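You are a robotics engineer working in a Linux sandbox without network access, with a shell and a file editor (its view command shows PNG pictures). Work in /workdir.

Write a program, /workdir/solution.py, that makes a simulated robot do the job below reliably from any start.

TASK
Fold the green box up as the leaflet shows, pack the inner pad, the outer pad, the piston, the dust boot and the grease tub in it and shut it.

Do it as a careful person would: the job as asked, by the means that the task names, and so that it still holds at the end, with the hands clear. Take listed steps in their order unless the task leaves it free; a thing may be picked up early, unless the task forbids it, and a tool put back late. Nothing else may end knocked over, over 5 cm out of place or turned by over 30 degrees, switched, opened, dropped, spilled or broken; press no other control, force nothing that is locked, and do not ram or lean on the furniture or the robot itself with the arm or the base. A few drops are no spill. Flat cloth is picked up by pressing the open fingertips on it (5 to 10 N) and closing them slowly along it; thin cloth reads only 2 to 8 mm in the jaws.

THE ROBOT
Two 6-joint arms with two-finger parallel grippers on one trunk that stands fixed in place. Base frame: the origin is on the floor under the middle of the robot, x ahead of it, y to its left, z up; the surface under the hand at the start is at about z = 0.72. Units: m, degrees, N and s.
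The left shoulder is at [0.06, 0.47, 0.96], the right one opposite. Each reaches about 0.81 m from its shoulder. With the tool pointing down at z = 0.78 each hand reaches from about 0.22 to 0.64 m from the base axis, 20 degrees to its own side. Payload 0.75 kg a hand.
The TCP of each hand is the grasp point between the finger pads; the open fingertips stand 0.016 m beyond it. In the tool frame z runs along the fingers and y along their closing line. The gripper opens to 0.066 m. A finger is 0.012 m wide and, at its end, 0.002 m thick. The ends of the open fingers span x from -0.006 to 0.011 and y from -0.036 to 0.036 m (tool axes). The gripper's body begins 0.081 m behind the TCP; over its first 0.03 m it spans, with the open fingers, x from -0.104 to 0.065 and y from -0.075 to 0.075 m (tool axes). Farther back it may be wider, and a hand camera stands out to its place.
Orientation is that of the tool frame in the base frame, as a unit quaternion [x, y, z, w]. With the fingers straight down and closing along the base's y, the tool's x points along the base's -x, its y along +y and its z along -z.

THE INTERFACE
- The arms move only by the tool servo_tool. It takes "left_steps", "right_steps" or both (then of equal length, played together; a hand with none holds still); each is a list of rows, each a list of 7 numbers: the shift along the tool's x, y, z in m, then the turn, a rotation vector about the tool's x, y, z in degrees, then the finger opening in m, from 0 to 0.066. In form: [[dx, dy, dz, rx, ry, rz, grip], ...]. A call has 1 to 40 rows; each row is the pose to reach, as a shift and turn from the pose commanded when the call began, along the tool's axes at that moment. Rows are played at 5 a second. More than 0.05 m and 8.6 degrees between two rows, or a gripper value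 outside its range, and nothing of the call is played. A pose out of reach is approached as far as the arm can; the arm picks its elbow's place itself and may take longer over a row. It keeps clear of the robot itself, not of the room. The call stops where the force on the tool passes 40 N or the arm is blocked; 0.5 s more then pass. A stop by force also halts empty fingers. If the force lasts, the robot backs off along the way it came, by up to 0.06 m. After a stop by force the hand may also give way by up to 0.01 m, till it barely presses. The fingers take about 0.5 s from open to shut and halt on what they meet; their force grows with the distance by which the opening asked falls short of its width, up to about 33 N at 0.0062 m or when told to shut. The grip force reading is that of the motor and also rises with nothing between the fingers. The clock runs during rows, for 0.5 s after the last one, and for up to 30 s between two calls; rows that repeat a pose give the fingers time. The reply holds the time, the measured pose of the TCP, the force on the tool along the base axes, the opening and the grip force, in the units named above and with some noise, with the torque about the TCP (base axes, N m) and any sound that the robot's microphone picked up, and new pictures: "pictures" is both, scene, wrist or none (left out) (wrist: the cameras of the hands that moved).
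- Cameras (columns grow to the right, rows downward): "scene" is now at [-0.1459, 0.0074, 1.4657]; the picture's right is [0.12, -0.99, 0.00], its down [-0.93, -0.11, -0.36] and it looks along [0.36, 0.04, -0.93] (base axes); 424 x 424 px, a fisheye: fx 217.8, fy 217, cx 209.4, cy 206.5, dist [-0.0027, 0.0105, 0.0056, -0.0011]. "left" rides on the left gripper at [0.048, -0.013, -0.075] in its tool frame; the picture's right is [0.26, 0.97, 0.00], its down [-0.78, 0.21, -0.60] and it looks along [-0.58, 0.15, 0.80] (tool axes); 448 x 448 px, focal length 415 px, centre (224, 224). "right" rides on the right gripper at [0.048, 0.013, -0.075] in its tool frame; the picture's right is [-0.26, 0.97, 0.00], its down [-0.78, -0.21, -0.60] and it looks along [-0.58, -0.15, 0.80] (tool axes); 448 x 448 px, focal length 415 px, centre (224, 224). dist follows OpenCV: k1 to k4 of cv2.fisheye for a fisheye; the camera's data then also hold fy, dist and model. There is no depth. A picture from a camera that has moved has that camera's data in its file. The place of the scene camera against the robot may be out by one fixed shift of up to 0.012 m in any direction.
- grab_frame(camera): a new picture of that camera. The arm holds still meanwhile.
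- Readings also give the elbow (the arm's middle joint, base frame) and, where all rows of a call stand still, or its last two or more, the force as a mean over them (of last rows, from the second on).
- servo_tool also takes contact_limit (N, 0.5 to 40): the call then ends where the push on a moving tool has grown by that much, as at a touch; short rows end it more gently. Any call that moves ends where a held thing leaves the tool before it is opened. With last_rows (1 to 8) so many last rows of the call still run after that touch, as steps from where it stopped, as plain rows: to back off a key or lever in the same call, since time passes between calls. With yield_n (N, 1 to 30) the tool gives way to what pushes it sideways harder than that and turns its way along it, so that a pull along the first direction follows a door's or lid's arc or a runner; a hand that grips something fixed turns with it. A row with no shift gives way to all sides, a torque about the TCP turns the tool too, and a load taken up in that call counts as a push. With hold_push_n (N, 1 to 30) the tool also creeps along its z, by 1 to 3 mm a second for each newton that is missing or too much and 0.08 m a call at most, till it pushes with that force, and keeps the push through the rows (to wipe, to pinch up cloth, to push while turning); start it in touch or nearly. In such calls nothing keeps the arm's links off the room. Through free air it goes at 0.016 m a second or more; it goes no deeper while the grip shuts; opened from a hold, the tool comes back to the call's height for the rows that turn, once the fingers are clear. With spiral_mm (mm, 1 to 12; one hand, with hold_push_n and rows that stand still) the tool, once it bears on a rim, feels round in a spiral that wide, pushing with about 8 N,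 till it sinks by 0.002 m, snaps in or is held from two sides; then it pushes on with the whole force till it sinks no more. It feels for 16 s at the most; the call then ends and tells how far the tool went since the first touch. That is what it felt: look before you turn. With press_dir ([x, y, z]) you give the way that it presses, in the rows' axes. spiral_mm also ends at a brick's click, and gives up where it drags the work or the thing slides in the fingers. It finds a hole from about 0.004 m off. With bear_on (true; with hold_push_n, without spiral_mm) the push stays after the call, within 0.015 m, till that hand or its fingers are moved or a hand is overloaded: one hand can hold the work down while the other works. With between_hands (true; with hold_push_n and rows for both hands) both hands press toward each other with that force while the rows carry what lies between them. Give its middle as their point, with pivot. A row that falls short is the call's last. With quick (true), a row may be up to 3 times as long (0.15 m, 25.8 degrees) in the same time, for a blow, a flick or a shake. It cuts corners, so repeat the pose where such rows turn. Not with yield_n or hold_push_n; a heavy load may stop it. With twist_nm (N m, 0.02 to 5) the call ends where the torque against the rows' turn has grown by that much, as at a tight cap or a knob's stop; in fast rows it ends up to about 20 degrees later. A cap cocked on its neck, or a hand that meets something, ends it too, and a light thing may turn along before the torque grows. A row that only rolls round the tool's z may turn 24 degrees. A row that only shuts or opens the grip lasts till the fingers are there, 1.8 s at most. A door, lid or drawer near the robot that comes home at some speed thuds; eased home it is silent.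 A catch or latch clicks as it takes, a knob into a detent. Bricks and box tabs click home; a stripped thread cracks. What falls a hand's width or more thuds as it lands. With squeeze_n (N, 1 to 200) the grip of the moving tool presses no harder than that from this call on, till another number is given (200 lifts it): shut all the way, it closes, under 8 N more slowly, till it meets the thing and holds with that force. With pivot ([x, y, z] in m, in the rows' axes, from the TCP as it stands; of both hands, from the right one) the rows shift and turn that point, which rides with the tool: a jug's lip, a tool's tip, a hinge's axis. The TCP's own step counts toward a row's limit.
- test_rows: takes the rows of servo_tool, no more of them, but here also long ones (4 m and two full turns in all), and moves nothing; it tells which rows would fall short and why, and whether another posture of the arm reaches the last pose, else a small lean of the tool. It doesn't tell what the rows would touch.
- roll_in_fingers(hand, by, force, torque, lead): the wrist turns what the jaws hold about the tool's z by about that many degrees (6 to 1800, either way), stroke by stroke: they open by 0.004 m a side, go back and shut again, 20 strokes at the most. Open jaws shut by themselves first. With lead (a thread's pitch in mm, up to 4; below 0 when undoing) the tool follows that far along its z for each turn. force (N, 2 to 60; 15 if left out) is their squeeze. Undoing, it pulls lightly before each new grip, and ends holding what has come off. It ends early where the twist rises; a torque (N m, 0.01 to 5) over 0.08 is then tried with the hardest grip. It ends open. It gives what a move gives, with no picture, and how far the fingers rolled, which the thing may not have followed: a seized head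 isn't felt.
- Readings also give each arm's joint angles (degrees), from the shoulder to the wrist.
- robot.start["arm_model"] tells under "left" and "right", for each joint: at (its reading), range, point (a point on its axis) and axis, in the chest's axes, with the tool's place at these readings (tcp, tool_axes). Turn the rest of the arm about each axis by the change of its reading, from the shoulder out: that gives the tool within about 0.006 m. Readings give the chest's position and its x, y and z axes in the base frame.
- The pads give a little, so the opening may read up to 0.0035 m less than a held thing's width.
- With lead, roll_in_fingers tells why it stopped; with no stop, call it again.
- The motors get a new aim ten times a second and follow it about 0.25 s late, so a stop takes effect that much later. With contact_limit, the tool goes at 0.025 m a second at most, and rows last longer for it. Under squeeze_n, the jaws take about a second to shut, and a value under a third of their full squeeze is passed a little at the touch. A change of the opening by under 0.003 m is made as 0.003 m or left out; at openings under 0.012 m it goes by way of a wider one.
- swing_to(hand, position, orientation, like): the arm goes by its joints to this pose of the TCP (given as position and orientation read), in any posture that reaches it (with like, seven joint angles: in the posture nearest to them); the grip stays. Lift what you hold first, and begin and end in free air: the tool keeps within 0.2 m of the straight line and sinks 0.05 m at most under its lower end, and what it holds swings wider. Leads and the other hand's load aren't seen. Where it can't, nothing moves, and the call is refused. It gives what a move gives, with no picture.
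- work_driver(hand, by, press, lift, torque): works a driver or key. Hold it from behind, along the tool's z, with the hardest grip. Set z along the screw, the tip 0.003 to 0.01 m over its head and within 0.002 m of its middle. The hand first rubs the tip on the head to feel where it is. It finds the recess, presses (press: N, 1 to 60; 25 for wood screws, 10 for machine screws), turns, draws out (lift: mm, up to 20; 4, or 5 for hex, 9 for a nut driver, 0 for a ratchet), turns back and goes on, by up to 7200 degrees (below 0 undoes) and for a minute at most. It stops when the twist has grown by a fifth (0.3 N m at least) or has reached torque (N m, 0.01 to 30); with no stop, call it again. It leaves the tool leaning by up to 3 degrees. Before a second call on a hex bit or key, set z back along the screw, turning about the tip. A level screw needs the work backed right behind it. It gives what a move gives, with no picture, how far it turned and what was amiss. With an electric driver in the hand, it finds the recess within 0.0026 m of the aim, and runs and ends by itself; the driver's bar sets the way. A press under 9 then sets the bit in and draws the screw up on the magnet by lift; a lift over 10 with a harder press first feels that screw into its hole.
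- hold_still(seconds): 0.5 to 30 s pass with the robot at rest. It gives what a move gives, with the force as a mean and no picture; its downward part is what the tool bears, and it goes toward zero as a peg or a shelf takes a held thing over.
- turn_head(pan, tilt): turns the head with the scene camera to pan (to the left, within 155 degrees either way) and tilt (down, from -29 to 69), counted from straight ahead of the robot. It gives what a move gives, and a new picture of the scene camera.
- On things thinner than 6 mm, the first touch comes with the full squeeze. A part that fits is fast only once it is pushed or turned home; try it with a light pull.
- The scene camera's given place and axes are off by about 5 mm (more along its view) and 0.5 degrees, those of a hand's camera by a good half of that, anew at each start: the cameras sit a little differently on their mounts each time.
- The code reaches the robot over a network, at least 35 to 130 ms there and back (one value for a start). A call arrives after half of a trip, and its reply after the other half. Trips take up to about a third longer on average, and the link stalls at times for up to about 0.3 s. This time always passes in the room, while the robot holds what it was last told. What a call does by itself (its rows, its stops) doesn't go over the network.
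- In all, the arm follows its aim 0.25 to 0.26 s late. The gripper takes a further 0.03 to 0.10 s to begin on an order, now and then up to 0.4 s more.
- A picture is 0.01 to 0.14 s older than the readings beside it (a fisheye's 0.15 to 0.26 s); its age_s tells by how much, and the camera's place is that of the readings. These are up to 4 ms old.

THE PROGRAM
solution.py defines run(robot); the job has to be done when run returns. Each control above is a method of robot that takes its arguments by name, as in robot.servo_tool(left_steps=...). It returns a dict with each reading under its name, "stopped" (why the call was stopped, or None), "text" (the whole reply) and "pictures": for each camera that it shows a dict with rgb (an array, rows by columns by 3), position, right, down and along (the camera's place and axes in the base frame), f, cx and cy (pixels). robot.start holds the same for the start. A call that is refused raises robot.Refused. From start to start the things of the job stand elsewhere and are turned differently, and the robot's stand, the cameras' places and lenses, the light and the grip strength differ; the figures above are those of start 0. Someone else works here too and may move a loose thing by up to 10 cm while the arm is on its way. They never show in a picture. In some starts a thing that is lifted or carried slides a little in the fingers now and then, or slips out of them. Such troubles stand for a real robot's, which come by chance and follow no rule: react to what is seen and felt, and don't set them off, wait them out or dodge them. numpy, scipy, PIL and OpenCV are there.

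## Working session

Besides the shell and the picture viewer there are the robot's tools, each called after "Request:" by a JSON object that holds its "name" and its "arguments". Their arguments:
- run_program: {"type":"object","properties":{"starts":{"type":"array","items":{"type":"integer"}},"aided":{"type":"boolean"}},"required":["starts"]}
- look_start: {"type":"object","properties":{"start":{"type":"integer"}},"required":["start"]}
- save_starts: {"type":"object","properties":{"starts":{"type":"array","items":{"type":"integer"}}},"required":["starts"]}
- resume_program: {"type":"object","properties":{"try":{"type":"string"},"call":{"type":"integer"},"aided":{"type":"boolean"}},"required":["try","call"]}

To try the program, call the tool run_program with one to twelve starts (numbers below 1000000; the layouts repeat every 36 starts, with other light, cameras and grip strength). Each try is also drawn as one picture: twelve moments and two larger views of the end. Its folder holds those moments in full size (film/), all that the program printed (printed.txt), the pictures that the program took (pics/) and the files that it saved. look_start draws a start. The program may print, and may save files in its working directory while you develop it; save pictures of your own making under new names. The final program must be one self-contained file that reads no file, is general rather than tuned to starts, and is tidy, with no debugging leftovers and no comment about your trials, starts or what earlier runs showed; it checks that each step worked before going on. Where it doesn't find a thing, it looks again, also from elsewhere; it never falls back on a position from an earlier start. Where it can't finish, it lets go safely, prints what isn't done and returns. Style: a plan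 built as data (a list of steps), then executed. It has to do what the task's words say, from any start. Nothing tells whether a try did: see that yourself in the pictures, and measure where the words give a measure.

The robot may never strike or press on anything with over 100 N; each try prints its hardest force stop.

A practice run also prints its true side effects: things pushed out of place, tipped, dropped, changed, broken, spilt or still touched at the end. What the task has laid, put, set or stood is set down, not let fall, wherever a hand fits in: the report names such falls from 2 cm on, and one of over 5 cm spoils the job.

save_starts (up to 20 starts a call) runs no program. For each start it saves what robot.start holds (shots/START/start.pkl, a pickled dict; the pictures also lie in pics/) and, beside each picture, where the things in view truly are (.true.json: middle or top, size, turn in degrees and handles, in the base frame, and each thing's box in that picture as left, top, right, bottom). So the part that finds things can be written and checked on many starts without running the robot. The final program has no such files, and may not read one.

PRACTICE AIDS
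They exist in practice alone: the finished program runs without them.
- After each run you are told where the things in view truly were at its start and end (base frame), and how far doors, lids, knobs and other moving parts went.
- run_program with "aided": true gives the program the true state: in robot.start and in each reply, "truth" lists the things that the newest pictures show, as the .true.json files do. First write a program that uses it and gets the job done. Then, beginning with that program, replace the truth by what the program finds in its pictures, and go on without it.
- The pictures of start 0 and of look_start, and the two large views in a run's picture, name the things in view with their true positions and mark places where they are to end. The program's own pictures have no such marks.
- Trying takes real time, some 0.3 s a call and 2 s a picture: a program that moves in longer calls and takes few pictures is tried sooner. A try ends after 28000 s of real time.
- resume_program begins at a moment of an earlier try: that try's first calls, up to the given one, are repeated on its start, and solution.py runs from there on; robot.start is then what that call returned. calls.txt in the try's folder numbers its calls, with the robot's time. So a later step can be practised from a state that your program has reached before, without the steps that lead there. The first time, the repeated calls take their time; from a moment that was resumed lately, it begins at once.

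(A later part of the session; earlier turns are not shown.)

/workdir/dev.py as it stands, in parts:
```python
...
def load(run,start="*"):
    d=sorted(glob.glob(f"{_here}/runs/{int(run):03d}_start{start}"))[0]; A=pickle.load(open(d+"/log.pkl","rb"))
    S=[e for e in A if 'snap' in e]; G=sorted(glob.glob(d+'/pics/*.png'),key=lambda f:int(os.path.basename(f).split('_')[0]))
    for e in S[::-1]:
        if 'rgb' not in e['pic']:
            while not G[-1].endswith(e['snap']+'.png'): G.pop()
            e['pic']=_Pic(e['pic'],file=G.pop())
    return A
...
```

View /workdir/v/a.png

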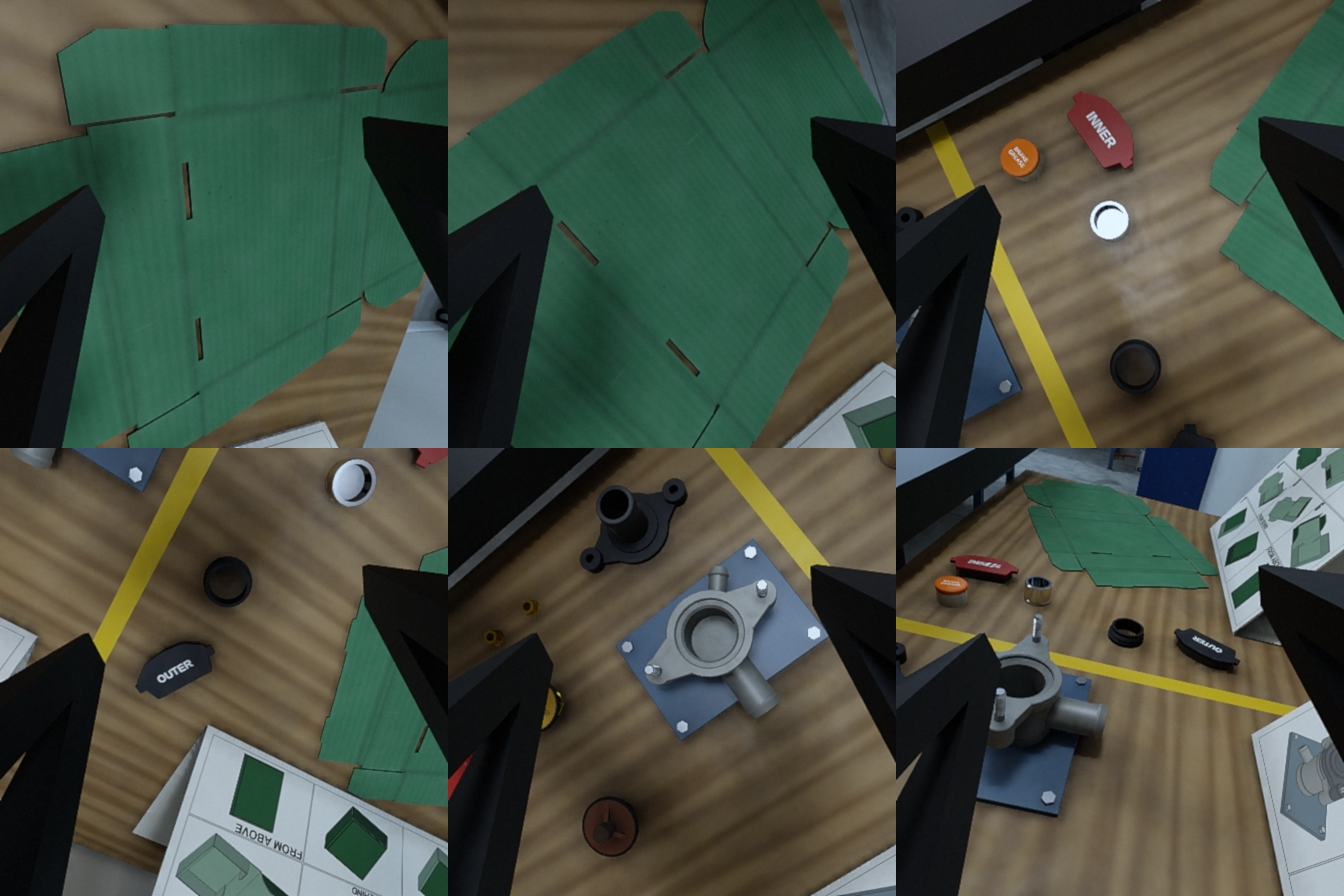

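```bash
cd /workdir; cat src/q_parts.py | cut -c1-200
```

```text
# ---------------------------------------------------------------- moving the parts
# A grasp is the tool's pose in the part's axes. The part is set down level, so it leans there as it did when it was picked up.

def grasps(part):
    """The ways to take a part across its width, each with a cost."""
    for yaw in range(0, 360, 15):
        askew = 0 if part.round else abs(wrap(2 * yaw) / 2)
        for lean in (0, 10, -10, 20, -20, 28, -28, 35, -35, 41, -41) if askew < 20 else ():
            for tilt in (0, 6, -6):
                R = turn(EZ, yaw) @ turn(EX, tilt) @ turn(EY, lean)
                height = max(.003, part.height - .017) + .005 * abs(R[2, 0]) + .02 * abs(R[2, 1])
                middle = vec(0, 0, .65 * part.height) - R[:, 2] * (.65 * part.height - height) / R[2, 2]
                grasp = tool_pose(middle, -R[:, 2], R[:, 1])
                slant = np.degrees(np.arccos(-(grasp @ CAMERA['right'])[2, 2]))
                yield abs(lean) / 15 + abs(tilt) / 4 + askew / 5 + max(0, slant - 42) / 12, grasp


def pick_stroke(part, pose, grasp):
    """From where the camera sees the part between the open fingers, down round it, and up with it."""
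    down, opening = pose @ grasp, min(WIDE, 2 * part.half[1] + .018)
    return [Way(down @ frame(p=(.025, 0, -.055)), WIDE), Way(raised(down, .03), opening), Way(down, opening, step=.008), Way(raised(down, .045), 0., step=.015, width=2 * part.half[1])]


def put_stroke(part, pose, grasp, over):
    down, width = pose @ grasp, 2 * part.half[1]
    return [Way(raised(down, height), 0., step=step, width=width + more) for height, step, more in ((over, .025, 0), (.015, .015, 0), (0, .004, .005))]


def choose_move(room, name, places, over, limit=np.inf):
    """The cheapest move of a part under a limit, as (cost, (hand, grasp, goal, over)), or (limit, None).
    places gives for each hand the poses that the part may get, each with a cost; over is the height from which it is set down."""
    part, start, best = PARTS[name], room.parts[name], (limit, None)
    options, others = sorted(grasps(part), key=lambda option: option[0]), {other: pose for other, pose in room.parts.items() if other != name}
    for hand in HANDS:
        room.park(hand)
    for hand in sorted(HANDS, key=lambda hand: np.linalg.norm(SHOULDER[hand] - start[:3, 3])):
        picks = [(cost + room.choose(hand, [(0, pick_stroke(part, start, grasp))], (name,), room=.008)[0], grasp) for cost, grasp in options if cost < best[0]]
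        arm, tried = room.rig.arm[hand], Counter()
        for cost, grasp in sorted(picks, key=lambda pick: pick[0]):
            slant = int(np.degrees(np.arccos(-grasp[2, 2])) / 9)
            tried[slant] += 1
            if cost < best[0] and tried[slant] <= 6:
                room.load[hand] = part.balls(inv(grasp))
                more, stroke = room.choose(hand, [(extra, put_stroke(part, pose, grasp, over)) for extra, pose in places[hand] if cost + extra < best[0]], (name,), room=.01)
                room.parts = others
                if cost + more < best[0] and room.route(hand, arm.joints(raised(start @ grasp, .045)), arm.joints(stroke[0].pose), 2 * part.half[1]):
                    best = (cost + more, (hand, grasp, stroke[-1].pose @ inv(grasp), over))
                room.load[hand], room.parts = NO_LOAD, others | {name: start}
    if best[1]: print(name, best[1][0], 'cost %.2f' % best[0], 'z', (start @ best[1][1])[:3, 2].round(2), start[:2, 3].round(3), '->', best[1][2][:2, 3].round(3), round(yaw_of(best[1][2])))  # DEV
    return best


def find_again(room, name):
    """Looks for a part that is not where it was, first round that place and then over the whole bench."""
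    place = room.parts[name][:2, 3]
    hand = min(HANDS, key=lambda hand: np.linalg.norm(SHOULDER[hand][:2] - place))
    nearby = [(hand, (*(place + share * (SHOULDER[hand][:2] - place)), height), place) for share, height in ((.2, 1.), (.05, 1.06))]
    for hand, eye, target in [*nearby, *OVERVIEW, *FURTHER_VIEWS]:
        view = look_at(room, hand, vec(*eye), vec(*target, TABLE))
        pose, score = PARTS[name].find(view, target, .2) if view else (None, 0)
        if score > SURE:
            room.parts[name] = pose
            return
    raise Trouble(f'the {name} is not in sight')


def matches(pose, score, expected):
    """Whether a sighting will do: a clear one, or a fair one just where the part was expected."""
    return score > .5 or score > .3 and np.linalg.norm((pose - expected)[:2, 3]) < .007


def holds(room, hand, part):
    return room.rig.arm[hand].width > (.4 if part.tone == 'dark' and part.round else .8) * 2 * part.half[1]


def pick(room, hand, name, grasp):
    """Looks at a part from close by, and takes it up."""
    rig, part, known = room.rig, PARTS[name], room.parts[name]
    room.travel(hand, pick_stroke(part, known, grasp)[0].pose, WIDE)
    pose, score = part.find(rig.look(hand), known[:2, 3], .025, known[2, 3])
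    print('look', name, round(score, 2), pose is not None and ((pose - known)[:2, 3] * 1000).round(1))  # DEV
    if not matches(pose, score, known) or not part.round and abs(wrap(2 * (yaw_of(pose) - yaw_of(known)))) > 20:
        raise Trouble(f'the {name} is not where it was')
    if part.round or abs(wrap(yaw_of(pose) - yaw_of(known))) > 90:
        pose = pose @ frame(turn(EZ, yaw_of(known) - yaw_of(pose) if part.round else 180))
    room.parts[name] = pose
    _, near, down, up = pick_stroke(part, pose, grasp)
    rig.follow(hand, [near])
    rig.settle(hand)
    if not rig.follow(hand, [down]):
        raise Trouble(f'the fingers do not get round the {name}')
    rig.settle(hand, .0015, 2)
    rig.follow(hand, [Way(down.pose, 0., wait=6)], squeeze_n=part.squeeze)
    sync(rig, room, 'grip', hand)  # DEV
    if not holds(room, hand, part) or rig.arm[hand].width > 2 * part.half[1] + .004:
        rig.follow(hand, [Way(down.pose, down.grip, wait=3), near], squeeze_n=200)
        raise Trouble(f'the {name} is not between the fingers')
    rig.carrying, room.load[hand] = True, part.balls(inv(grasp))
    del room.parts[name]
    rig.follow(hand, [up])
    sync(rig, room, 'up', hand)  # DEV


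def put(room, hand, name, grasp, goal, over):
    """Carries the part that a hand holds to a pose, sets it down and lets go of it."""
    rig, part, arm = room.rig, PARTS[name], room.rig.arm[hand]
    above, near, down = put_stroke(part, goal, grasp, over)

    def still_held():
        if not holds(room, hand, part):
            raise Trouble(f'the {name} has slipped from the fingers')

    still_held()
    room.travel(hand, above.pose)
    rig.settle(hand, .002, 2)
    still_held()
    rig.follow(hand, [near])
    rig.settle(hand, .0015, 2)
    still_held()
    rig.follow(hand, [Way(down.pose, 0., -3 * EZ, down.step, wait=2)])
    sync(rig, room, 'down', hand)  # DEV
    rig.carrying, room.load[hand], room.parts[name] = False, NO_LOAD, goal
    opening = max(arm.width + .006, 2 * part.half[1] + .005)
    rig.follow(hand, [Way(arm.aim, opening, wait=3), Way(raised(arm.aim, .02), opening, step=.008), Way(above.pose, opening)], squeeze_n=200)


def move_part(room, name, move):
    """Moves a part, and sees where it then lies. A part that is not taken, or is lost, is looked for anew."""
    if move is None:
        raise Trouble(f'no hand can move the {name}')
    rig, part, origin, (hand, grasp, goal, over) = room.rig, PARTS[name], room.parts[name], move
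    try:
        pick(room, hand, name, grasp)
        put(room, hand, name, grasp, goal, over)
    except Trouble:
        if rig.carrying and holds(room, hand, part):
            with suppress(Trouble):
                put(room, hand, name, grasp, origin, over)
        if rig.carrying:
            below = frame(origin[:3, :3], (*(rig.arm[hand].pose @ inv(grasp))[:2, 3], TABLE))
            rig.carrying, room.load[hand], room.parts[name] = False, NO_LOAD, below
        back_off(room, hand)
        find_again(room, name)
        raise
    place = goal[:3, 3]
    view = look_at(room, hand, place + .1 * (SHOULDER[hand] - place) * (1, 1, 0) + EZ * .22, place)
    pose, score = part.find(view, place[:2], .025, place[2]) if view else (None, 0)
    print('put', name, round(score, 2), pose is not None and (((pose - goal)[:2, 3] * 1000).round(1), round(wrap(yaw_of(pose) - yaw_of(goal)))))  # DEV
    if matches(pose, score, goal):
        room.parts[name] = pose
    else:
        with suppress(Trouble):
            find_again(room, name)


def move_to_bench(room, name, clear, limit=np.inf):
    """The best move of a part to a free place within easy reach. clear maps how far the bench is from what else must stay free."""
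    part, bench = PARTS[name], room.bench
    others = bench.distances([PARTS[other].solid(pose) for other, pose in room.parts.items() if other != name])
    free = np.min([clear - .014, others - .004, bench.spare], 0)
    spots, start = bench.places[::2, ::2][free[::2, ::2] > .03], room.parts[name][:3, 3]
    yaws = range(0, 360, 30 if part.round else 15)
    spare = np.array([bench.least(free, spots[:, None] + part.rim(frame(turn(EZ, yaw)))) for yaw in yaws])

    def places(hand):
        reach = np.linalg.norm((spots - SHOULDER[hand])[:, :2], axis=1)
        costs = 2 * np.linalg.norm(spots - start, axis=1) + 15 * np.maximum(0, reach - .53) + 50 * np.maximum(0, .028 - spare)
        costs[spare < .016] = np.inf
        return [(costs[j, k], frame(turn(EZ, yaws[j]), spots[k])) for j in range(len(yaws)) for k in np.argsort(costs[j])[:150:5]]

    return choose_move(room, name, {hand: places(hand) for hand in HANDS}, .045, limit)[1]


def remoteness(place):
    return min(np.linalg.norm((place - SHOULDER[hand])[:2]) for hand in HANDS)


def rake_stroke(part, pose, toward, length, lean, side):
    """Both fingertips come down behind a part, and draw it along the bench."""
    across = np.cross(EZ, toward)
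    behind = pose[:3, 3] - toward * ((part.rim(pose)[:, :2] - pose[:2, 3]) @ -toward[:2] + .012).max() + EZ * part.height

    def at(along, height, step=.025):
        return Way(tool_pose(behind + toward * along + EZ * height, turn(across, lean) @ -EZ, side * across), .9 * part.half[0], step=step)

    return [at(.04, .06), at(0, .012), at(0, -.004, .005), at(.012, -.007, .005), at(length, -.007, .012), at(length - .006, 0, .005), at(length, .06)]


def choose_rake(room, name):
    """The best way to draw a part toward a shoulder, as (hand, stroke, the poses that it goes through, the parts that lie in that lane)."""
    part, start, best = PARTS[name], room.parts[name], (np.inf, None)
    free = np.minimum(room.bench.spare, room.bench.distances(room.panels()))
    for hand in HANDS:
        room.park(hand)
    for hand, swerve, length in product(HANDS, range(-45, 46, 15), (.11, .08, .05)):
        way = (SHOULDER[hand] - start[:3, 3]) * (1, 1, 0)
        toward = turn(EZ, swerve) @ unit(way)
        lane = [frame(p=toward * along) @ start for along in np.linspace(.01, length, 8)]
        rim = np.vstack([part.rim(pose) for pose in lane])
        blocking = [other for other, pose in room.parts.items() if other != name and distances(rim, [PARTS[other].solid(pose)]).min() < .014]
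        cost = 40 * max(0, remoteness(lane[-1][:3, 3]) - .57) + 2 * len(blocking) + abs(swerve) / 60
        if cost < best[0] and room.bench.least(free, rim) > .008:
            options = [(cost + lean / 30, rake_stroke(part, start, toward, length, lean, side)) for lean in (26, 34, 41, 47) for side in (1, -1)]
            cost, stroke = room.choose(hand, options, (name, *blocking), room=.008)
            best = min(best, (cost, (hand, stroke, lane, blocking)), key=lambda pair: pair[0])
    if best[1] is None:
        raise Trouble(f'no hand can reach the {name}')
    print('rake', name, best[1][0], 'cost %.2f' % best[0], 'z', best[1][1][0].pose[:3, 2].round(2), start[:2, 3].round(3), '->', best[1][2][-1][:2, 3].round(3), best[1][3])  # DEV
    return best[1]


def draw_nearer(room, name, clear):
    """Rakes in a part that lies too far off to be gripped. Other parts in its lane are moved first."""
    for _ in PARTS:
        hand, stroke, lane, blocking = choose_rake(room, name)
        if not blocking:
            break
        clear = np.minimum(clear, room.bench.distances([PARTS[name].solid(pose) for pose in lane]))
        move_part(room, blocking[0], move_to_bench(room, blocking[0], clear))
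    room.travel(hand, stroke[0].pose, stroke[0].grip)
    room.rig.follow(hand, stroke[1:2])
    room.rig.settle(hand, .002)
    room.rig.follow(hand, stroke[2:])
    back_off(room, hand)
    room.parts[name] = lane[-1]
    find_again(room, name)
    print('raked to', room.parts[name][:2, 3].round(3), round(yaw_of(room.parts[name])))  # DEV


def set_aside(room):
    """Moves the parts that lie in the way of the folding to free places, the nearest first."""
    for _ in range(3 * len(PARTS)):
        names = [name for name, pose in room.parts.items() if room.bench.least(room.work_area, PARTS[name].rim(pose)) < .022]
        if not names:
            return
        name = min(names, key=lambda name: remoteness(room.parts[name][:3, 3]))
        move = move_to_bench(room, name, room.work_area)
        if move is None and remoteness(room.parts[name][:3, 3]) > .59:
            draw_nearer(room, name, room.work_area)
        else:
            move_part(room, name, move)
    raise Trouble('they are still in the way')


def in_tray(room, name):
    x, y, _ = apply(inv(room.box), PARTS[name].balls(room.parts[name])[:, :3]).T
    return np.abs(x).max() < .087 and -.054 < y.min() and y.max() < .064


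def pack(room, name, slot):
    """Sets a part down in the tray, at about a place of its floor. A part that lies awkwardly far is first brought nearer."""
    if in_tray(room, name):
        return
    confirm(room)
    places = dict.fromkeys(HANDS, [
        (np.hypot(dx, dy) * 150, room.box @ frame(turn(EZ, yaw), (slot[0] + dx, slot[1] + dy, CARD)))
        for dx in (0, -.004, .004, -.008, .008) for dy in (0, -.004, .004, -.008, .008) for yaw in range(0, 360, 15 if PARTS[name].round else 180)])
    cost, move = choose_move(room, name, places, .065)
    for _ in range(3):
        if move and (cost < 4.5 or remoteness(room.parts[name][:3, 3]) < .575):
            break
        clear = room.bench.distances(room.panels()) - .02
        nearer = move_to_bench(room, name, clear, cost - 1.2)
        if nearer:
            move_part(room, name, nearer)
        elif move is None:
            draw_nearer(room, name, clear)
        else:
            break
        cost, move = choose_move(room, name, places, .065)
    move_part(room, name, move)
    if not in_tray(room, name):
        raise Trouble(f'the {name} does not lie clear of the walls')
```

```bash
cd /workdir; cat > /tmp/c1.py <<'P'
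import sys; sys.path.insert(0,'/workdir'); from dev import *
for d in sorted(glob.glob('/workdir/runs/07[245]_start*')):
    G=sorted(glob.glob(d+'/pics/*.png'),key=lambda f:int(os.path.basename(f).split('_')[0]))
    out=''
    for cam in ('left','right','scene'):
        S=[]
        for g in [g for g in G if cam in g][1:6]:
            im=cv2.GaussianBlur(cv2.imread(g)[...,::-1].astype(np.float32),(0,0),1.5); r,g_,b=cv2.split(im+4); w,y=np.log(r/g_),np.log(g_/b); l=im.mean(2)
            green=(w<-.3)&(y>.1)&(l>30); wood=(w>.1)&(w<.46)&(y>.17)&(y<.7)&(l>50)
            fin=np.zeros_like(wood); fin[230:400,0:20]=1; fin[140:170,400:]=1; fin&=l<60
            S.append([np.median(v[m]) if m.sum()>300 else np.nan for m in (green,wood) for v in (w,y)]+[np.median(l[wood])])
        S=np.array(S); out+=' | g %5.2f %4.2f±%.2f w %4.2f %4.2f l%3.0f'%(*np.nanmedian(S,0)[:2],np.nanstd(S[:,1]),*np.nanmedian(S,0)[2:])
    print(d.split('/')[-1][1:].replace('_start',':').ljust(6),out)
P
python3 /tmp/c1.py 2>/dev/null
```

```text
72:1    | g -0.56 0.33±0.01 w 0.25 0.37 l 90 | g -0.58 0.30±0.00 w 0.22 0.34 l 95 | g -0.57 0.31±0.01 w 0.26 0.38 l 73
72:11   | g -0.56 0.30±0.00 w 0.23 0.36 l105 | g -0.59 0.29±0.00 w 0.21 0.35 l 83 | g -0.52 0.32±0.01 w 0.29 0.39 l 80
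72:12   | g -0.44 0.35±0.00 w 0.29 0.42 l116 | g -0.55 0.31±0.00 w 0.19 0.37 l 95 | g -0.47 0.33±0.01 w 0.26 0.40 l 94
72:13   | g -0.52 0.36±0.00 w 0.24 0.42 l111 | g -0.49 0.38±0.04 w 0.27 0.44 l 99 | g -0.47 0.38±0.01 w 0.28 0.45 l 94
72:15   | g -0.60 0.26±0.00 w 0.16 0.32 l109 | g -0.53 0.31±0.00 w 0.22 0.37 l104 | g -0.45 0.34±0.00 w 0.29 0.41 l106
72:16   | g -0.53 0.34±0.00 w 0.23 0.41 l 97 | g -0.49 0.37±0.01 w 0.25 0.43 l107 | g -0.49 0.37±0.01 w 0.26 0.43 l 94
72:2    | g -0.49 0.41±0.02 w 0.26 0.43 l108 | g -0.50 0.39±0.01 w 0.24 0.42 l101 | g -0.47 0.40±0.01 w 0.28 0.45 l 94
72:21   | g -0.56 0.32±0.02 w 0.19 0.34 l125 | g -0.50 0.34±0.02 w 0.23 0.39 l109 | g -0.47 0.36±0.01 w 0.26 0.42 l107
72:31   | g -0.46 0.46±0.03 w 0.32 0.48 l 98 | g -0.51 0.45±0.01 w 0.28 0.48 l 82 | g -0.59 0.37±0.01 w 0.21 0.45 l 78
72:4    | g -0.54 0.34±0.00 w 0.25 0.40 l 89 | g -0.54 0.33±0.01 w 0.24 0.39 l 96 | g -0.52 0.34±0.01 w 0.26 0.41 l 85
72:6    | g -0.51 0.32±0.00 w 0.24 0.39 l 98 | g -0.49 0.32±0.01 w 0.24 0.39 l110 | g -0.49 0.32±0.01 w 0.26 0.38 l 96
72:8    | g -0.46 0.35±0.01 w 0.28 0.41 l109 | g -0.53 0.28±0.01 w 0.19 0.34 l109 | g -0.50 0.30±0.01 w 0.23 0.37 l102
74:38   | g -0.48 0.40±0.03 w 0.27 0.41 l110 | g -0.47 0.39±0.02 w 0.29 0.42 l 96 | g -0.49 0.38±0.01 w 0.27 0.45 l 87
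74:39   | g -0.51 0.37±0.00 w 0.31 0.46 l 82 | g -0.59 0.33±0.00 w 0.22 0.39 l 80 | g -0.59 0.33±0.01 w 0.25 0.43 l 70
74:43   | g -0.52 0.34±0.01 w 0.25 0.38 l 94 | g -0.52 0.34±0.00 w 0.24 0.40 l103 | g -0.52 0.34±0.00 w 0.24 0.41 l 94
74:57   | g -0.54 0.39±0.03 w 0.23 0.40 l100 | g -0.55 0.33±0.02 w 0.23 0.39 l 83 | g -0.47 0.37±0.01 w 0.30 0.44 l 84
74:60   | g -0.48 0.40±0.00 w 0.29 0.46 l 94 | g -0.50 0.38±0.01 w 0.26 0.42 l 84 | g -0.50 0.35±0.01 w 0.25 0.42 l107
74:64   | g -0.64 0.26±0.00 w 0.16 0.33 l 87 | g -0.53 0.31±0.00 w 0.25 0.37 l 96 | g -0.55 0.32±0.01 w 0.25 0.40 l 81
74:66   | g -0.48 0.33±0.00 w 0.27 0.42 l105 | g -0.45 0.32±0.01 w 0.27 0.38 l106 | g -0.46 0.36±0.01 w 0.27 0.43 l 95
74:68   | g -0.60 0.27±0.00 w 0.19 0.34 l 93 | g -0.55 0.30±0.00 w 0.24 0.37 l 91 | g -0.56 0.30±0.00 w 0.23 0.38 l 87
74:69   | g -0.48 0.41±0.00 w 0.29 0.47 l 93 | g -0.45 0.40±0.00 w 0.29 0.47 l 90 | g -0.46 0.39±0.00 w 0.26 0.44 l102
74:71   | g -0.49 0.33±0.00 w 0.26 0.39 l115 | g -0.50 0.33±0.00 w 0.25 0.38 l101 | g -0.51 0.30±0.01 w 0.25 0.38 l 96
75:103  | g -0.49 0.41±0.03 w 0.26 0.43 l108 | g -0.44 0.42±0.01 w 0.29 0.45 l107 | g -0.47 0.40±0.01 w 0.27 0.44 l 92
75:105  | g -0.46 0.35±0.00 w 0.28 0.42 l112 | g -0.46 0.38±0.00 w 0.26 0.46 l101 | g -0.48 0.36±0.00 w 0.25 0.44 l103
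75:74   | g -0.50 0.42±0.04 w 0.25 0.42 l109 | g -0.48 0.41±0.03 w 0.27 0.44 l 95 | g -0.48 0.38±0.00 w 0.27 0.44 l 93
75:77   | g -0.49 0.37±0.00 w 0.30 0.44 l 92 | g -0.56 0.30±0.00 w 0.22 0.35 l 91 | g -0.54 0.32±0.01 w 0.25 0.39 l 89
75:81   | g -0.59 0.32±0.00 w 0.20 0.38 l 94 | g -0.58 0.28±0.00 w 0.19 0.35 l113 | g -0.51 0.30±0.00 w 0.25 0.38 l104
75:90   | g -0.48 0.35±0.00 w 0.28 0.42 l100 | g -0.40 0.42±0.01 w 0.35 0.49 l106 | g -0.48 0.33±0.00 w 0.27 0.42 l 93
75:91   | g -0.65 0.27±0.00 w 0.16 0.33 l 87 | g -0.67 0.22±0.01 w 0.14 0.27 l 80 | g -0.52 0.33±0.00 w 0.26 0.39 l 88
75:93   | g -0.49 0.39±0.01 w 0.25 0.43 l108 | g -0.46 0.39±0.01 w 0.28 0.44 l105 | g -0.48 0.37±0.01 w 0.26 0.42 l106
75:94   | g -0.49 0.41±0.01 w 0.28 0.47 l100 | g -0.53 0.40±0.01 w 0.25 0.46 l 85 | g -0.47 0.44±0.01 w 0.27 0.43 l 85
75:95   | g -0.50 0.34±0.00 w 0.27 0.41 l107 | g -0.52 0.34±0.01 w 0.28 0.41 l 78 | g -0.50 0.36±0.00 w 0.29 0.43 l 93
75:99   | g -0.51 0.37±0.00 w 0.27 0.44 l 98 | g -0.52 0.36±0.00 w 0.24 0.41 l 81 | g -0.47 0.28±0.01 w 0.28 0.36 l 96
```

```bash
cd /workdir; grep -n "\.rgb\|\.green\|\.light\b" src/*.py | grep -v "light.shape" | cut -c1-150; sed -n 75,160p src/d_see.py | cut -c1-170; for d in runs/07[45]_start*; do grep -h " lower \| home  " $d/out.txt 2>/dev/null | head -5 | awk '{printf "%s %s,%s F%s,%s | ", substr($2,1,1), $9,$10,$13,$14}'; echo " ${d#runs/}"; done | grep "|"
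```

```text
src/d_see.py:7:        self.rgb = np.asarray(picture['rgb'], np.float32)
src/d_see.py:12:        r, g, b = cv2.split(cv2.GaussianBlur(self.rgb, (0, 0), .7))
src/d_see.py:13:        self.light = (r + g + b) / 3
src/d_see.py:14:        self.green = np.clip(np.minimum(g - (r + b) / 2, g - r + .3 * self.light), 0, None)
src/d_see.py:15:        self.share = self.green / (self.light + 8)
src/d_see.py:146:    green, share, hidden = sample(view.green, line), sample(view.share, line), sample(view.hidden, line)
src/e_fit.py:36:    light = np.percentile([v.light for v in views], 75, axis=0).astype(np.float32)
src/e_fit.py:130:    red, blue = sample(view.rgb[..., 0], uv), sample(view.rgb[..., 2], uv)
src/e_parts.py:11:        r, g, b = cv2.split(cv2.GaussianBlur(view.rgb, (0, 0), .7) + 4)
src/e_parts.py:16:                      'dark': np.maximum(ramp(np.abs(warm + yellow), .5, .3) * ramp(np.abs(warm), .3, .2) * ramp(view.light, 150, 11
src/e_parts.py:20:                      'wood': ramp(warm, .1, .16) * ramp(warm, .46, .38) * ramp(yellow, .17, .25) * ramp(yellow, .66, .56) * ramp(vi
    for shape, value in [(outline, 1)] + [(slot, 0) for slot in SLOTS if name == 'floor']:
        cv2.fillPoly(mask, [np.round((shape - corner) * 32000).astype(np.int32)], value, shift=4)
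    return mask, corner


NAMES = list(PANELS)
STENCILS = [_stencil(name) for name in NAMES]
_rims = [(k, *_rim(PANELS[name][3])) for k, name in enumerate(NAMES)] + [(0, *_rim(slot, True)) for slot in SLOTS]
RIM_PANEL = np.concatenate([np.full(len(p), k) for k, p, n in _rims])
RIM_POINT = np.vstack([p for k, p, n in _rims])
RIM_NORMAL = np.vstack([n for k, p, n in _rims])


def _carries(fold, name):
    return name is not None and (name == fold or _carries(fold, PANELS[name][0]))


CARRIES = {fold: np.array([_carries(fold, name) for name in NAMES]) for fold in FOLDS}


def _on_hinge(panel, point):
    folds = [fold for fold in FOLDS if NAMES[panel] in (fold, PANELS[fold][0])]
    return any(np.linalg.norm(np.cross(vec(*point, CARD / 2) - PANELS[fold][1], PANELS[fold][2])) < .0005 for fold in folds)


RIM_CUT = np.array([not _on_hinge(*pair) for pair in zip(RIM_PANEL, RIM_POINT)])


def cast(to_camera, rays):
    """For each ray the first panel that it meets (-1 for none), and whether it meets a face of it and not a cut edge;
    to_camera holds each panel's frame."""
    hit, face, depth = np.full(len(rays), -1), np.zeros(len(rays), bool), np.full(len(rays), np.inf)
    for k, (mask, corner) in enumerate(STENCILS):
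        T, outline = inv(to_camera[k]), PANELS[NAMES[k]][3]
        o, d = T[:3, 3], rays @ T[:3, :3].T
        t = (np.array([(*outline.min(0), 0), (*outline.max(0), CARD)])[:, None] - o) / np.where(np.abs(d) < 1e-9, 1e-9, d)
        enter, leave = t.min(0).max(1), t.max(0).min(1)
        some = np.flatnonzero((enter < leave) & (enter > .01) & (enter < depth))
        passed = o[:2] + d[some, :2] * np.linspace(enter[some], leave[some], 5)[..., None]
        cell = np.round((passed - corner) * 2000).astype(int)
        inside = mask[cell[..., 1], cell[..., 0]] > 0
        met = some[inside.any(0)]
        hit[met], depth[met], face[met] = k, enter[met], inside[0, inside.any(0)] & (t.min(0)[met].argmax(1) == 2)
    return hit, face


def visible_rim(view, box_to_camera, frames):
    """The rim points at which the camera should see the green end: their panels, their places in camera axes,
    their pixels, and the directions in the picture away from the green."""
    to_camera = np.array([box_to_camera @ frames[name] for name in NAMES])
    eye = np.array([inv(T)[2, 3] for T in to_camera])
    index, level = np.tile(np.arange(len(RIM_PANEL)), 2), np.repeat((0., CARD), len(RIM_PANEL))
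    panel = RIM_PANEL[index]
    R = to_camera[panel, :3, :3]
    P = np.einsum('nij,nj->ni', R, np.column_stack([RIM_POINT[index], level])) + to_camera[panel, :3, 3]
    along = np.einsum('nij,nj->ni', R[:, :, :2], RIM_NORMAL[index, ::-1] * (-1, 1))
    near, uv = (eye[panel] - level) * (level - CARD / 2) > 0, view.pixels(P)
    keep = (P[:, 2] > .03) & view.inside(uv) & (sample(view.hidden, uv) < .5)
    panel, P, uv, along, near, cut = (a[keep] for a in (panel, P, uv, along, near, RIM_CUT[index]))
    normal = (view.pixels(P + 1e-4 * along) - uv)[:, ::-1] * (1, -1)
    normal /= np.maximum(np.linalg.norm(normal, axis=1, keepdims=True), 1e-9)
    hit, face = (a.reshape(2, -1) for a in cast(to_camera, view.rays(np.vstack([uv - 2.5 * normal, uv + 2.5 * normal]))))
    green, beyond = np.where(face[0], hit, hit[::-1])
    keep = (face[0] != face[1]) & np.where(near, (green == panel) & ((beyond < 0) | cut & (beyond == panel)), cut & (beyond == panel) & (green != panel))
    return panel[keep], P[keep], uv[keep], (normal * np.where(face[0], 1, -1)[:, None])[keep]


def green_edges(view, uv, normal, reach):
    """How far along each normal the green ends, and whether such an edge was found."""
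    steps = np.arange(-reach - 2, reach + 2.01, .5)
    line = uv[:, None] + normal[:, None] * steps[:, None]
    green, share, hidden = sample(view.green, line), sample(view.share, line), sample(view.hidden, line)
    inner, outer = green[:, :-8], green[:, 8:]
    at = steps[4:-4]
    fall = (green[:, 3:-5] - green[:, 5:-3]) / (inner + 4)
    good = (share[:, :-8] > .16) & (outer < .55 * inner) & (hidden[:, 8:] < .5) & (hidden[:, :-8] < .5) & view.inside(line[:, 4:-4])
    score = np.where(good, fall * np.exp(-.7 * (at / reach) ** 2), 0)
    k = np.clip(score.argmax(1), 1, len(at) - 2)
    rows = np.arange(len(uv))
    slope = green[:, 3:-5] - green[:, 5:-3]
    a, b, c = slope[rows, k - 1], slope[rows, k], slope[rows, k + 1]
    fine = np.clip(.5 * (a - c) / np.minimum(a - 2 * b + c, -1e-6), -1, 1)
    return at[k] + .5 * fine, score[rows, k] > .06


l 0.6,-2.3 F12,4 | l 2.5,-2.7 F12,4 | l 3.5,-0.7 F11,10 | l 2.9,-0.7 F15,14 | h 0.7,-1.1 F0,-8 |  074_start39
l 3.1,-3.8 F12,4 | l 3.4,-3.3 F9,4 | l 6.0,-2.1 F20,14 | l 4.1,-0.7 F17,16 | h 1.0,2.7 F0,-8 |  074_start43
l -0.0,-2.7 F14,4 | l 1.4,-3.4 F11,2 | l 2.8,-4.1 F9,8 | l 1.2,-2.0 F12,14 | h -2.3,4.4 F1,-8 |  074_start57
l -0.3,-2.2 F13,4 | l 0.5,-2.4 F12,4 | l 3.4,-2.2 F20,12 | l 2.3,-1.4 F13,14 | h -1.6,1.9 F2,-7 |  074_start60
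l 0.3,0.4 F11,5 | l -0.4,0.0 F12,4 | l -0.7,3.8 F14,15 | l 0.9,-0.3 F10,13 | h -1.2,2.6 F1,-8 |  074_start64
l 0.9,-3.0 F13,4 | l 1.6,-2.8 F12,4 | l 1.0,-0.0 F11,13 | l 0.7,2.3 F12,20 | h -0.9,1.1 F2,-8 |  074_start66
l 2.0,-2.9 F11,6 | l 1.4,-4.1 F10,5 | l 0.2,1.4 F12,17 | l -0.4,3.9 F8,21 | h -0.0,-0.3 F3,-8 |  074_start68
l 2.5,-2.6 F13,6 | l 2.0,-2.0 F10,4 | l 3.7,0.0 F13,14 | l 2.7,-1.0 F11,14 | h -0.1,0.0 F1,-8 |  074_start71
l 2.0,-1.5 F13,6 | l 1.6,-3.0 F8,3 | l 4.3,1.6 F22,18 |  075_start103
l 0.6,-2.3 F14,4 | l 0.4,-2.6 F14,3 | l 3.3,-3.3 F19,9 | l 1.2,-2.9 F8,13 | h -1.3,2.4 F3,-9 |  075_start77
l -0.1,-2.6 F16,5 | l -1.1,-1.9 F12,4 | l 3.5,-4.3 F17,9 | l 1.8,-1.4 F20,15 | h -1.3,3.2 F1,-8 |  075_start90
l 2.1,-3.3 F13,4 | l 2.8,-2.9 F12,4 | l 3.5,-0.4 F13,10 | l 2.8,-2.3 F8,12 | h -0.7,0.4 F1,-7 |  075_start93
l 2.9,-2.6 F11,4 | l 3.0,-2.9 F14,3 | l 1.0,0.7 F12,12 | l 1.5,1.2 F11,16 | h 0.7,-1.6 F0,-9 |  075_start94
l -0.1,-2.9 F12,3 | l -1.1,-2.3 F12,4 | l 0.6,0.7 F12,14 | l 0.1,1.1 F10,17 | h -2.4,5.1 F3,-8 |  075_start95
```

```bash
cd /workdir; sed -n 122,151p src/e_fit.py | cut -c1-170; grep -n "View(" src/*.py | cut -c1-140; grep -n "room.views\|\.views" src/*.py | cut -c1-140; cat src/b_kin.py | cut -c1-170
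```

```text
    """The box's pose as one picture has it, by a search over places and turns, and how well it matches."""
    cell, frames = .004, panel_frames(dict(angles))
    guess = frame(p=(.4, .15, TABLE)) if guess is None else guess
    half, size = int((reach + .33) / cell), int(.33 / cell)
    x, y = np.meshgrid(*[guess[k, 3] + cell * np.arange(-half, half + 1) for k in (0, 1)])
    P = apply(inv(view.pose), np.stack([x, y, np.full(x.shape, TABLE + CARD)], -1))
    uv = view.pixels(P)
    known = view.inside(uv) & (P[..., 2] > .02) & (sample(view.hidden, uv) < .5)
    red, blue = sample(view.rgb[..., 0], uv), sample(view.rgb[..., 2], uv)
    green = sample(view.share, uv) > .18
    evidence = (known * (green - 1. * (~green & (red > 1.25 * blue + 5)))).astype(np.float32)
    eye = view.pose[:3, 3] - guess[:3, 3]
    corners = [apply(frames[name], np.pad(outline, ((0, 0), (0, 1)))) for name, (_, _, _, outline) in PANELS.items()]
    best = (-np.inf, None)
    for yaw in yaw_of(guess) + np.arange(-turns, turns + .1, 3 if turns > 45 else 1.5):
        shape = np.zeros((2 * size + 1,) * 2, np.uint8)
        for points in (points @ turn(EZ, yaw).T for points in corners):
            shadow = points + (points - eye) * points[:, 2:] / (eye[2] - points[:, 2:])
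            cv2.fillPoly(shape, [np.round((shadow[:, :2] / cell + size) * 16).astype(np.int32)], 1, shift=4)
        match = cv2.matchTemplate(evidence, shape.astype(np.float32), cv2.TM_CCORR) / shape.sum()
        row, column = np.unravel_index(match.argmax(), match.shape)
        if match[row, column] > best[0]:
            best = (match[row, column], frame(turn(EZ, yaw), (x[0, column + size], y[row + size, 0], TABLE)))
    return best[1], best[0]


def yaw_of(T):
    return np.degrees(np.arctan2(T[1, 0], T[0, 0]))


src/f_rig.py:225:        view = View(reply['pictures'][camera])
src/h_survey.py:53:        scene = View(rig.reply['pictures']['scene'])
src/i_check.py:52:    view = View(LENS, np.eye(4))
src/g_room.py:51:        self.bench, self.parts, self.views = None, {}, []
src/h_survey.py:75:                room.views = [scene, *filter(None, views)]
src/h_survey.py:83:    views, found = room.views, {name: (None, 0.) for name in PARTS}
# ---------------------------------------------------------------- the arms' geometry

UPPER, ELBOW_SET, FORE, HAND = np.hypot(.3, .06), np.degrees(np.arctan2(.06, .3)), .3, .2
Q_LOW, Q_HIGH = vec(-175, -104, 2, -175, -105, -175), vec(175, 70, 178, 175, 126, 175)
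SIDE = {'left': 1., 'right': -1.}
SHOULDER = {h: vec(.06, .47 * SIDE[h], .96) for h in HANDS}


def links(hand, q):
    """The tool's pose, and a point and the axis of each joint, at the joint angles q (degrees)."""
    s = SIDE[hand]
    A = turn(EZ, -s * q[0])
    elbow = SHOULDER[hand] + A @ turn(EY, q[1] + ELBOW_SET) @ EZ * UPPER
    B = A @ turn(EY, q[1] + q[2] - 90)
    wrist = elbow + B[:, 0] * FORE
    C = B @ turn(EX, -s * q[3]) @ turn(EY, q[4])
    T = frame(C @ turn(EX, -s * q[5]) @ turn(EY, 90), wrist + C[:, 0] * HAND)
    points = np.array([SHOULDER[hand], SHOULDER[hand], elbow, wrist, wrist, wrist])
    axes = np.array([-s * EZ, A[:, 1], A[:, 1], -s * B[:, 0], C[:, 1], -s * C[:, 0]])
    return T, points, axes


def jacobian(hand, q):
    """Shift and turn of the TCP for each radian of each joint."""
    T, points, axes = links(hand, q)
    return np.vstack([np.cross(axes, T[:3, 3] - points).T, axes.T])


def joints_for(hand, T, like=None):
    """The joint angles that give the tool pose T (elbow up), or None if the wrist cannot get there."""
    s = SIDE[hand]
    w = T[:3, 3] - T[:3, 2] * HAND - SHOULDER[hand]
    d = np.linalg.norm(w)
    if not .05 < d < UPPER + FORE - 1e-4:
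        return None
    q0 = -s * np.degrees(np.arctan2(w[1], w[0]))
    rise = np.degrees(np.arcsin(w[2] / d))
    q1 = 90 - rise - np.degrees(np.arccos((UPPER ** 2 + d * d - FORE ** 2) / (2 * UPPER * d))) - ELBOW_SET
    q2 = 180 + ELBOW_SET - np.degrees(np.arccos((UPPER ** 2 + FORE ** 2 - d * d) / (2 * UPPER * FORE)))
    M = (turn(EZ, -s * q0) @ turn(EY, q1 + q2 - 90)).T @ T[:3, :3] @ turn(EY, -90)
    a, b, c = np.degrees([np.arctan2(M[1, 0], -M[2, 0]), np.arccos(np.clip(M[0, 0], -1, 1)), np.arctan2(M[0, 1], M[0, 2])])
    both = [vec(q0, q1, q2, -s * a, b, -s * c), vec(q0, q1, q2, wrap(180 - s * a), -b, wrap(180 - s * c))]
    return both[0] if like is None else min(both, key=lambda q: np.abs(q - like).sum())


def slack(q):
    """How many degrees the joints have left to their limits; a nearly straight elbow or wrist counts as a limit."""
    return -90. if q is None else min((q - Q_LOW).min(), (Q_HIGH - q).min(), q[2] - ELBOW_SET - 10, abs(q[4]) - 9)
```

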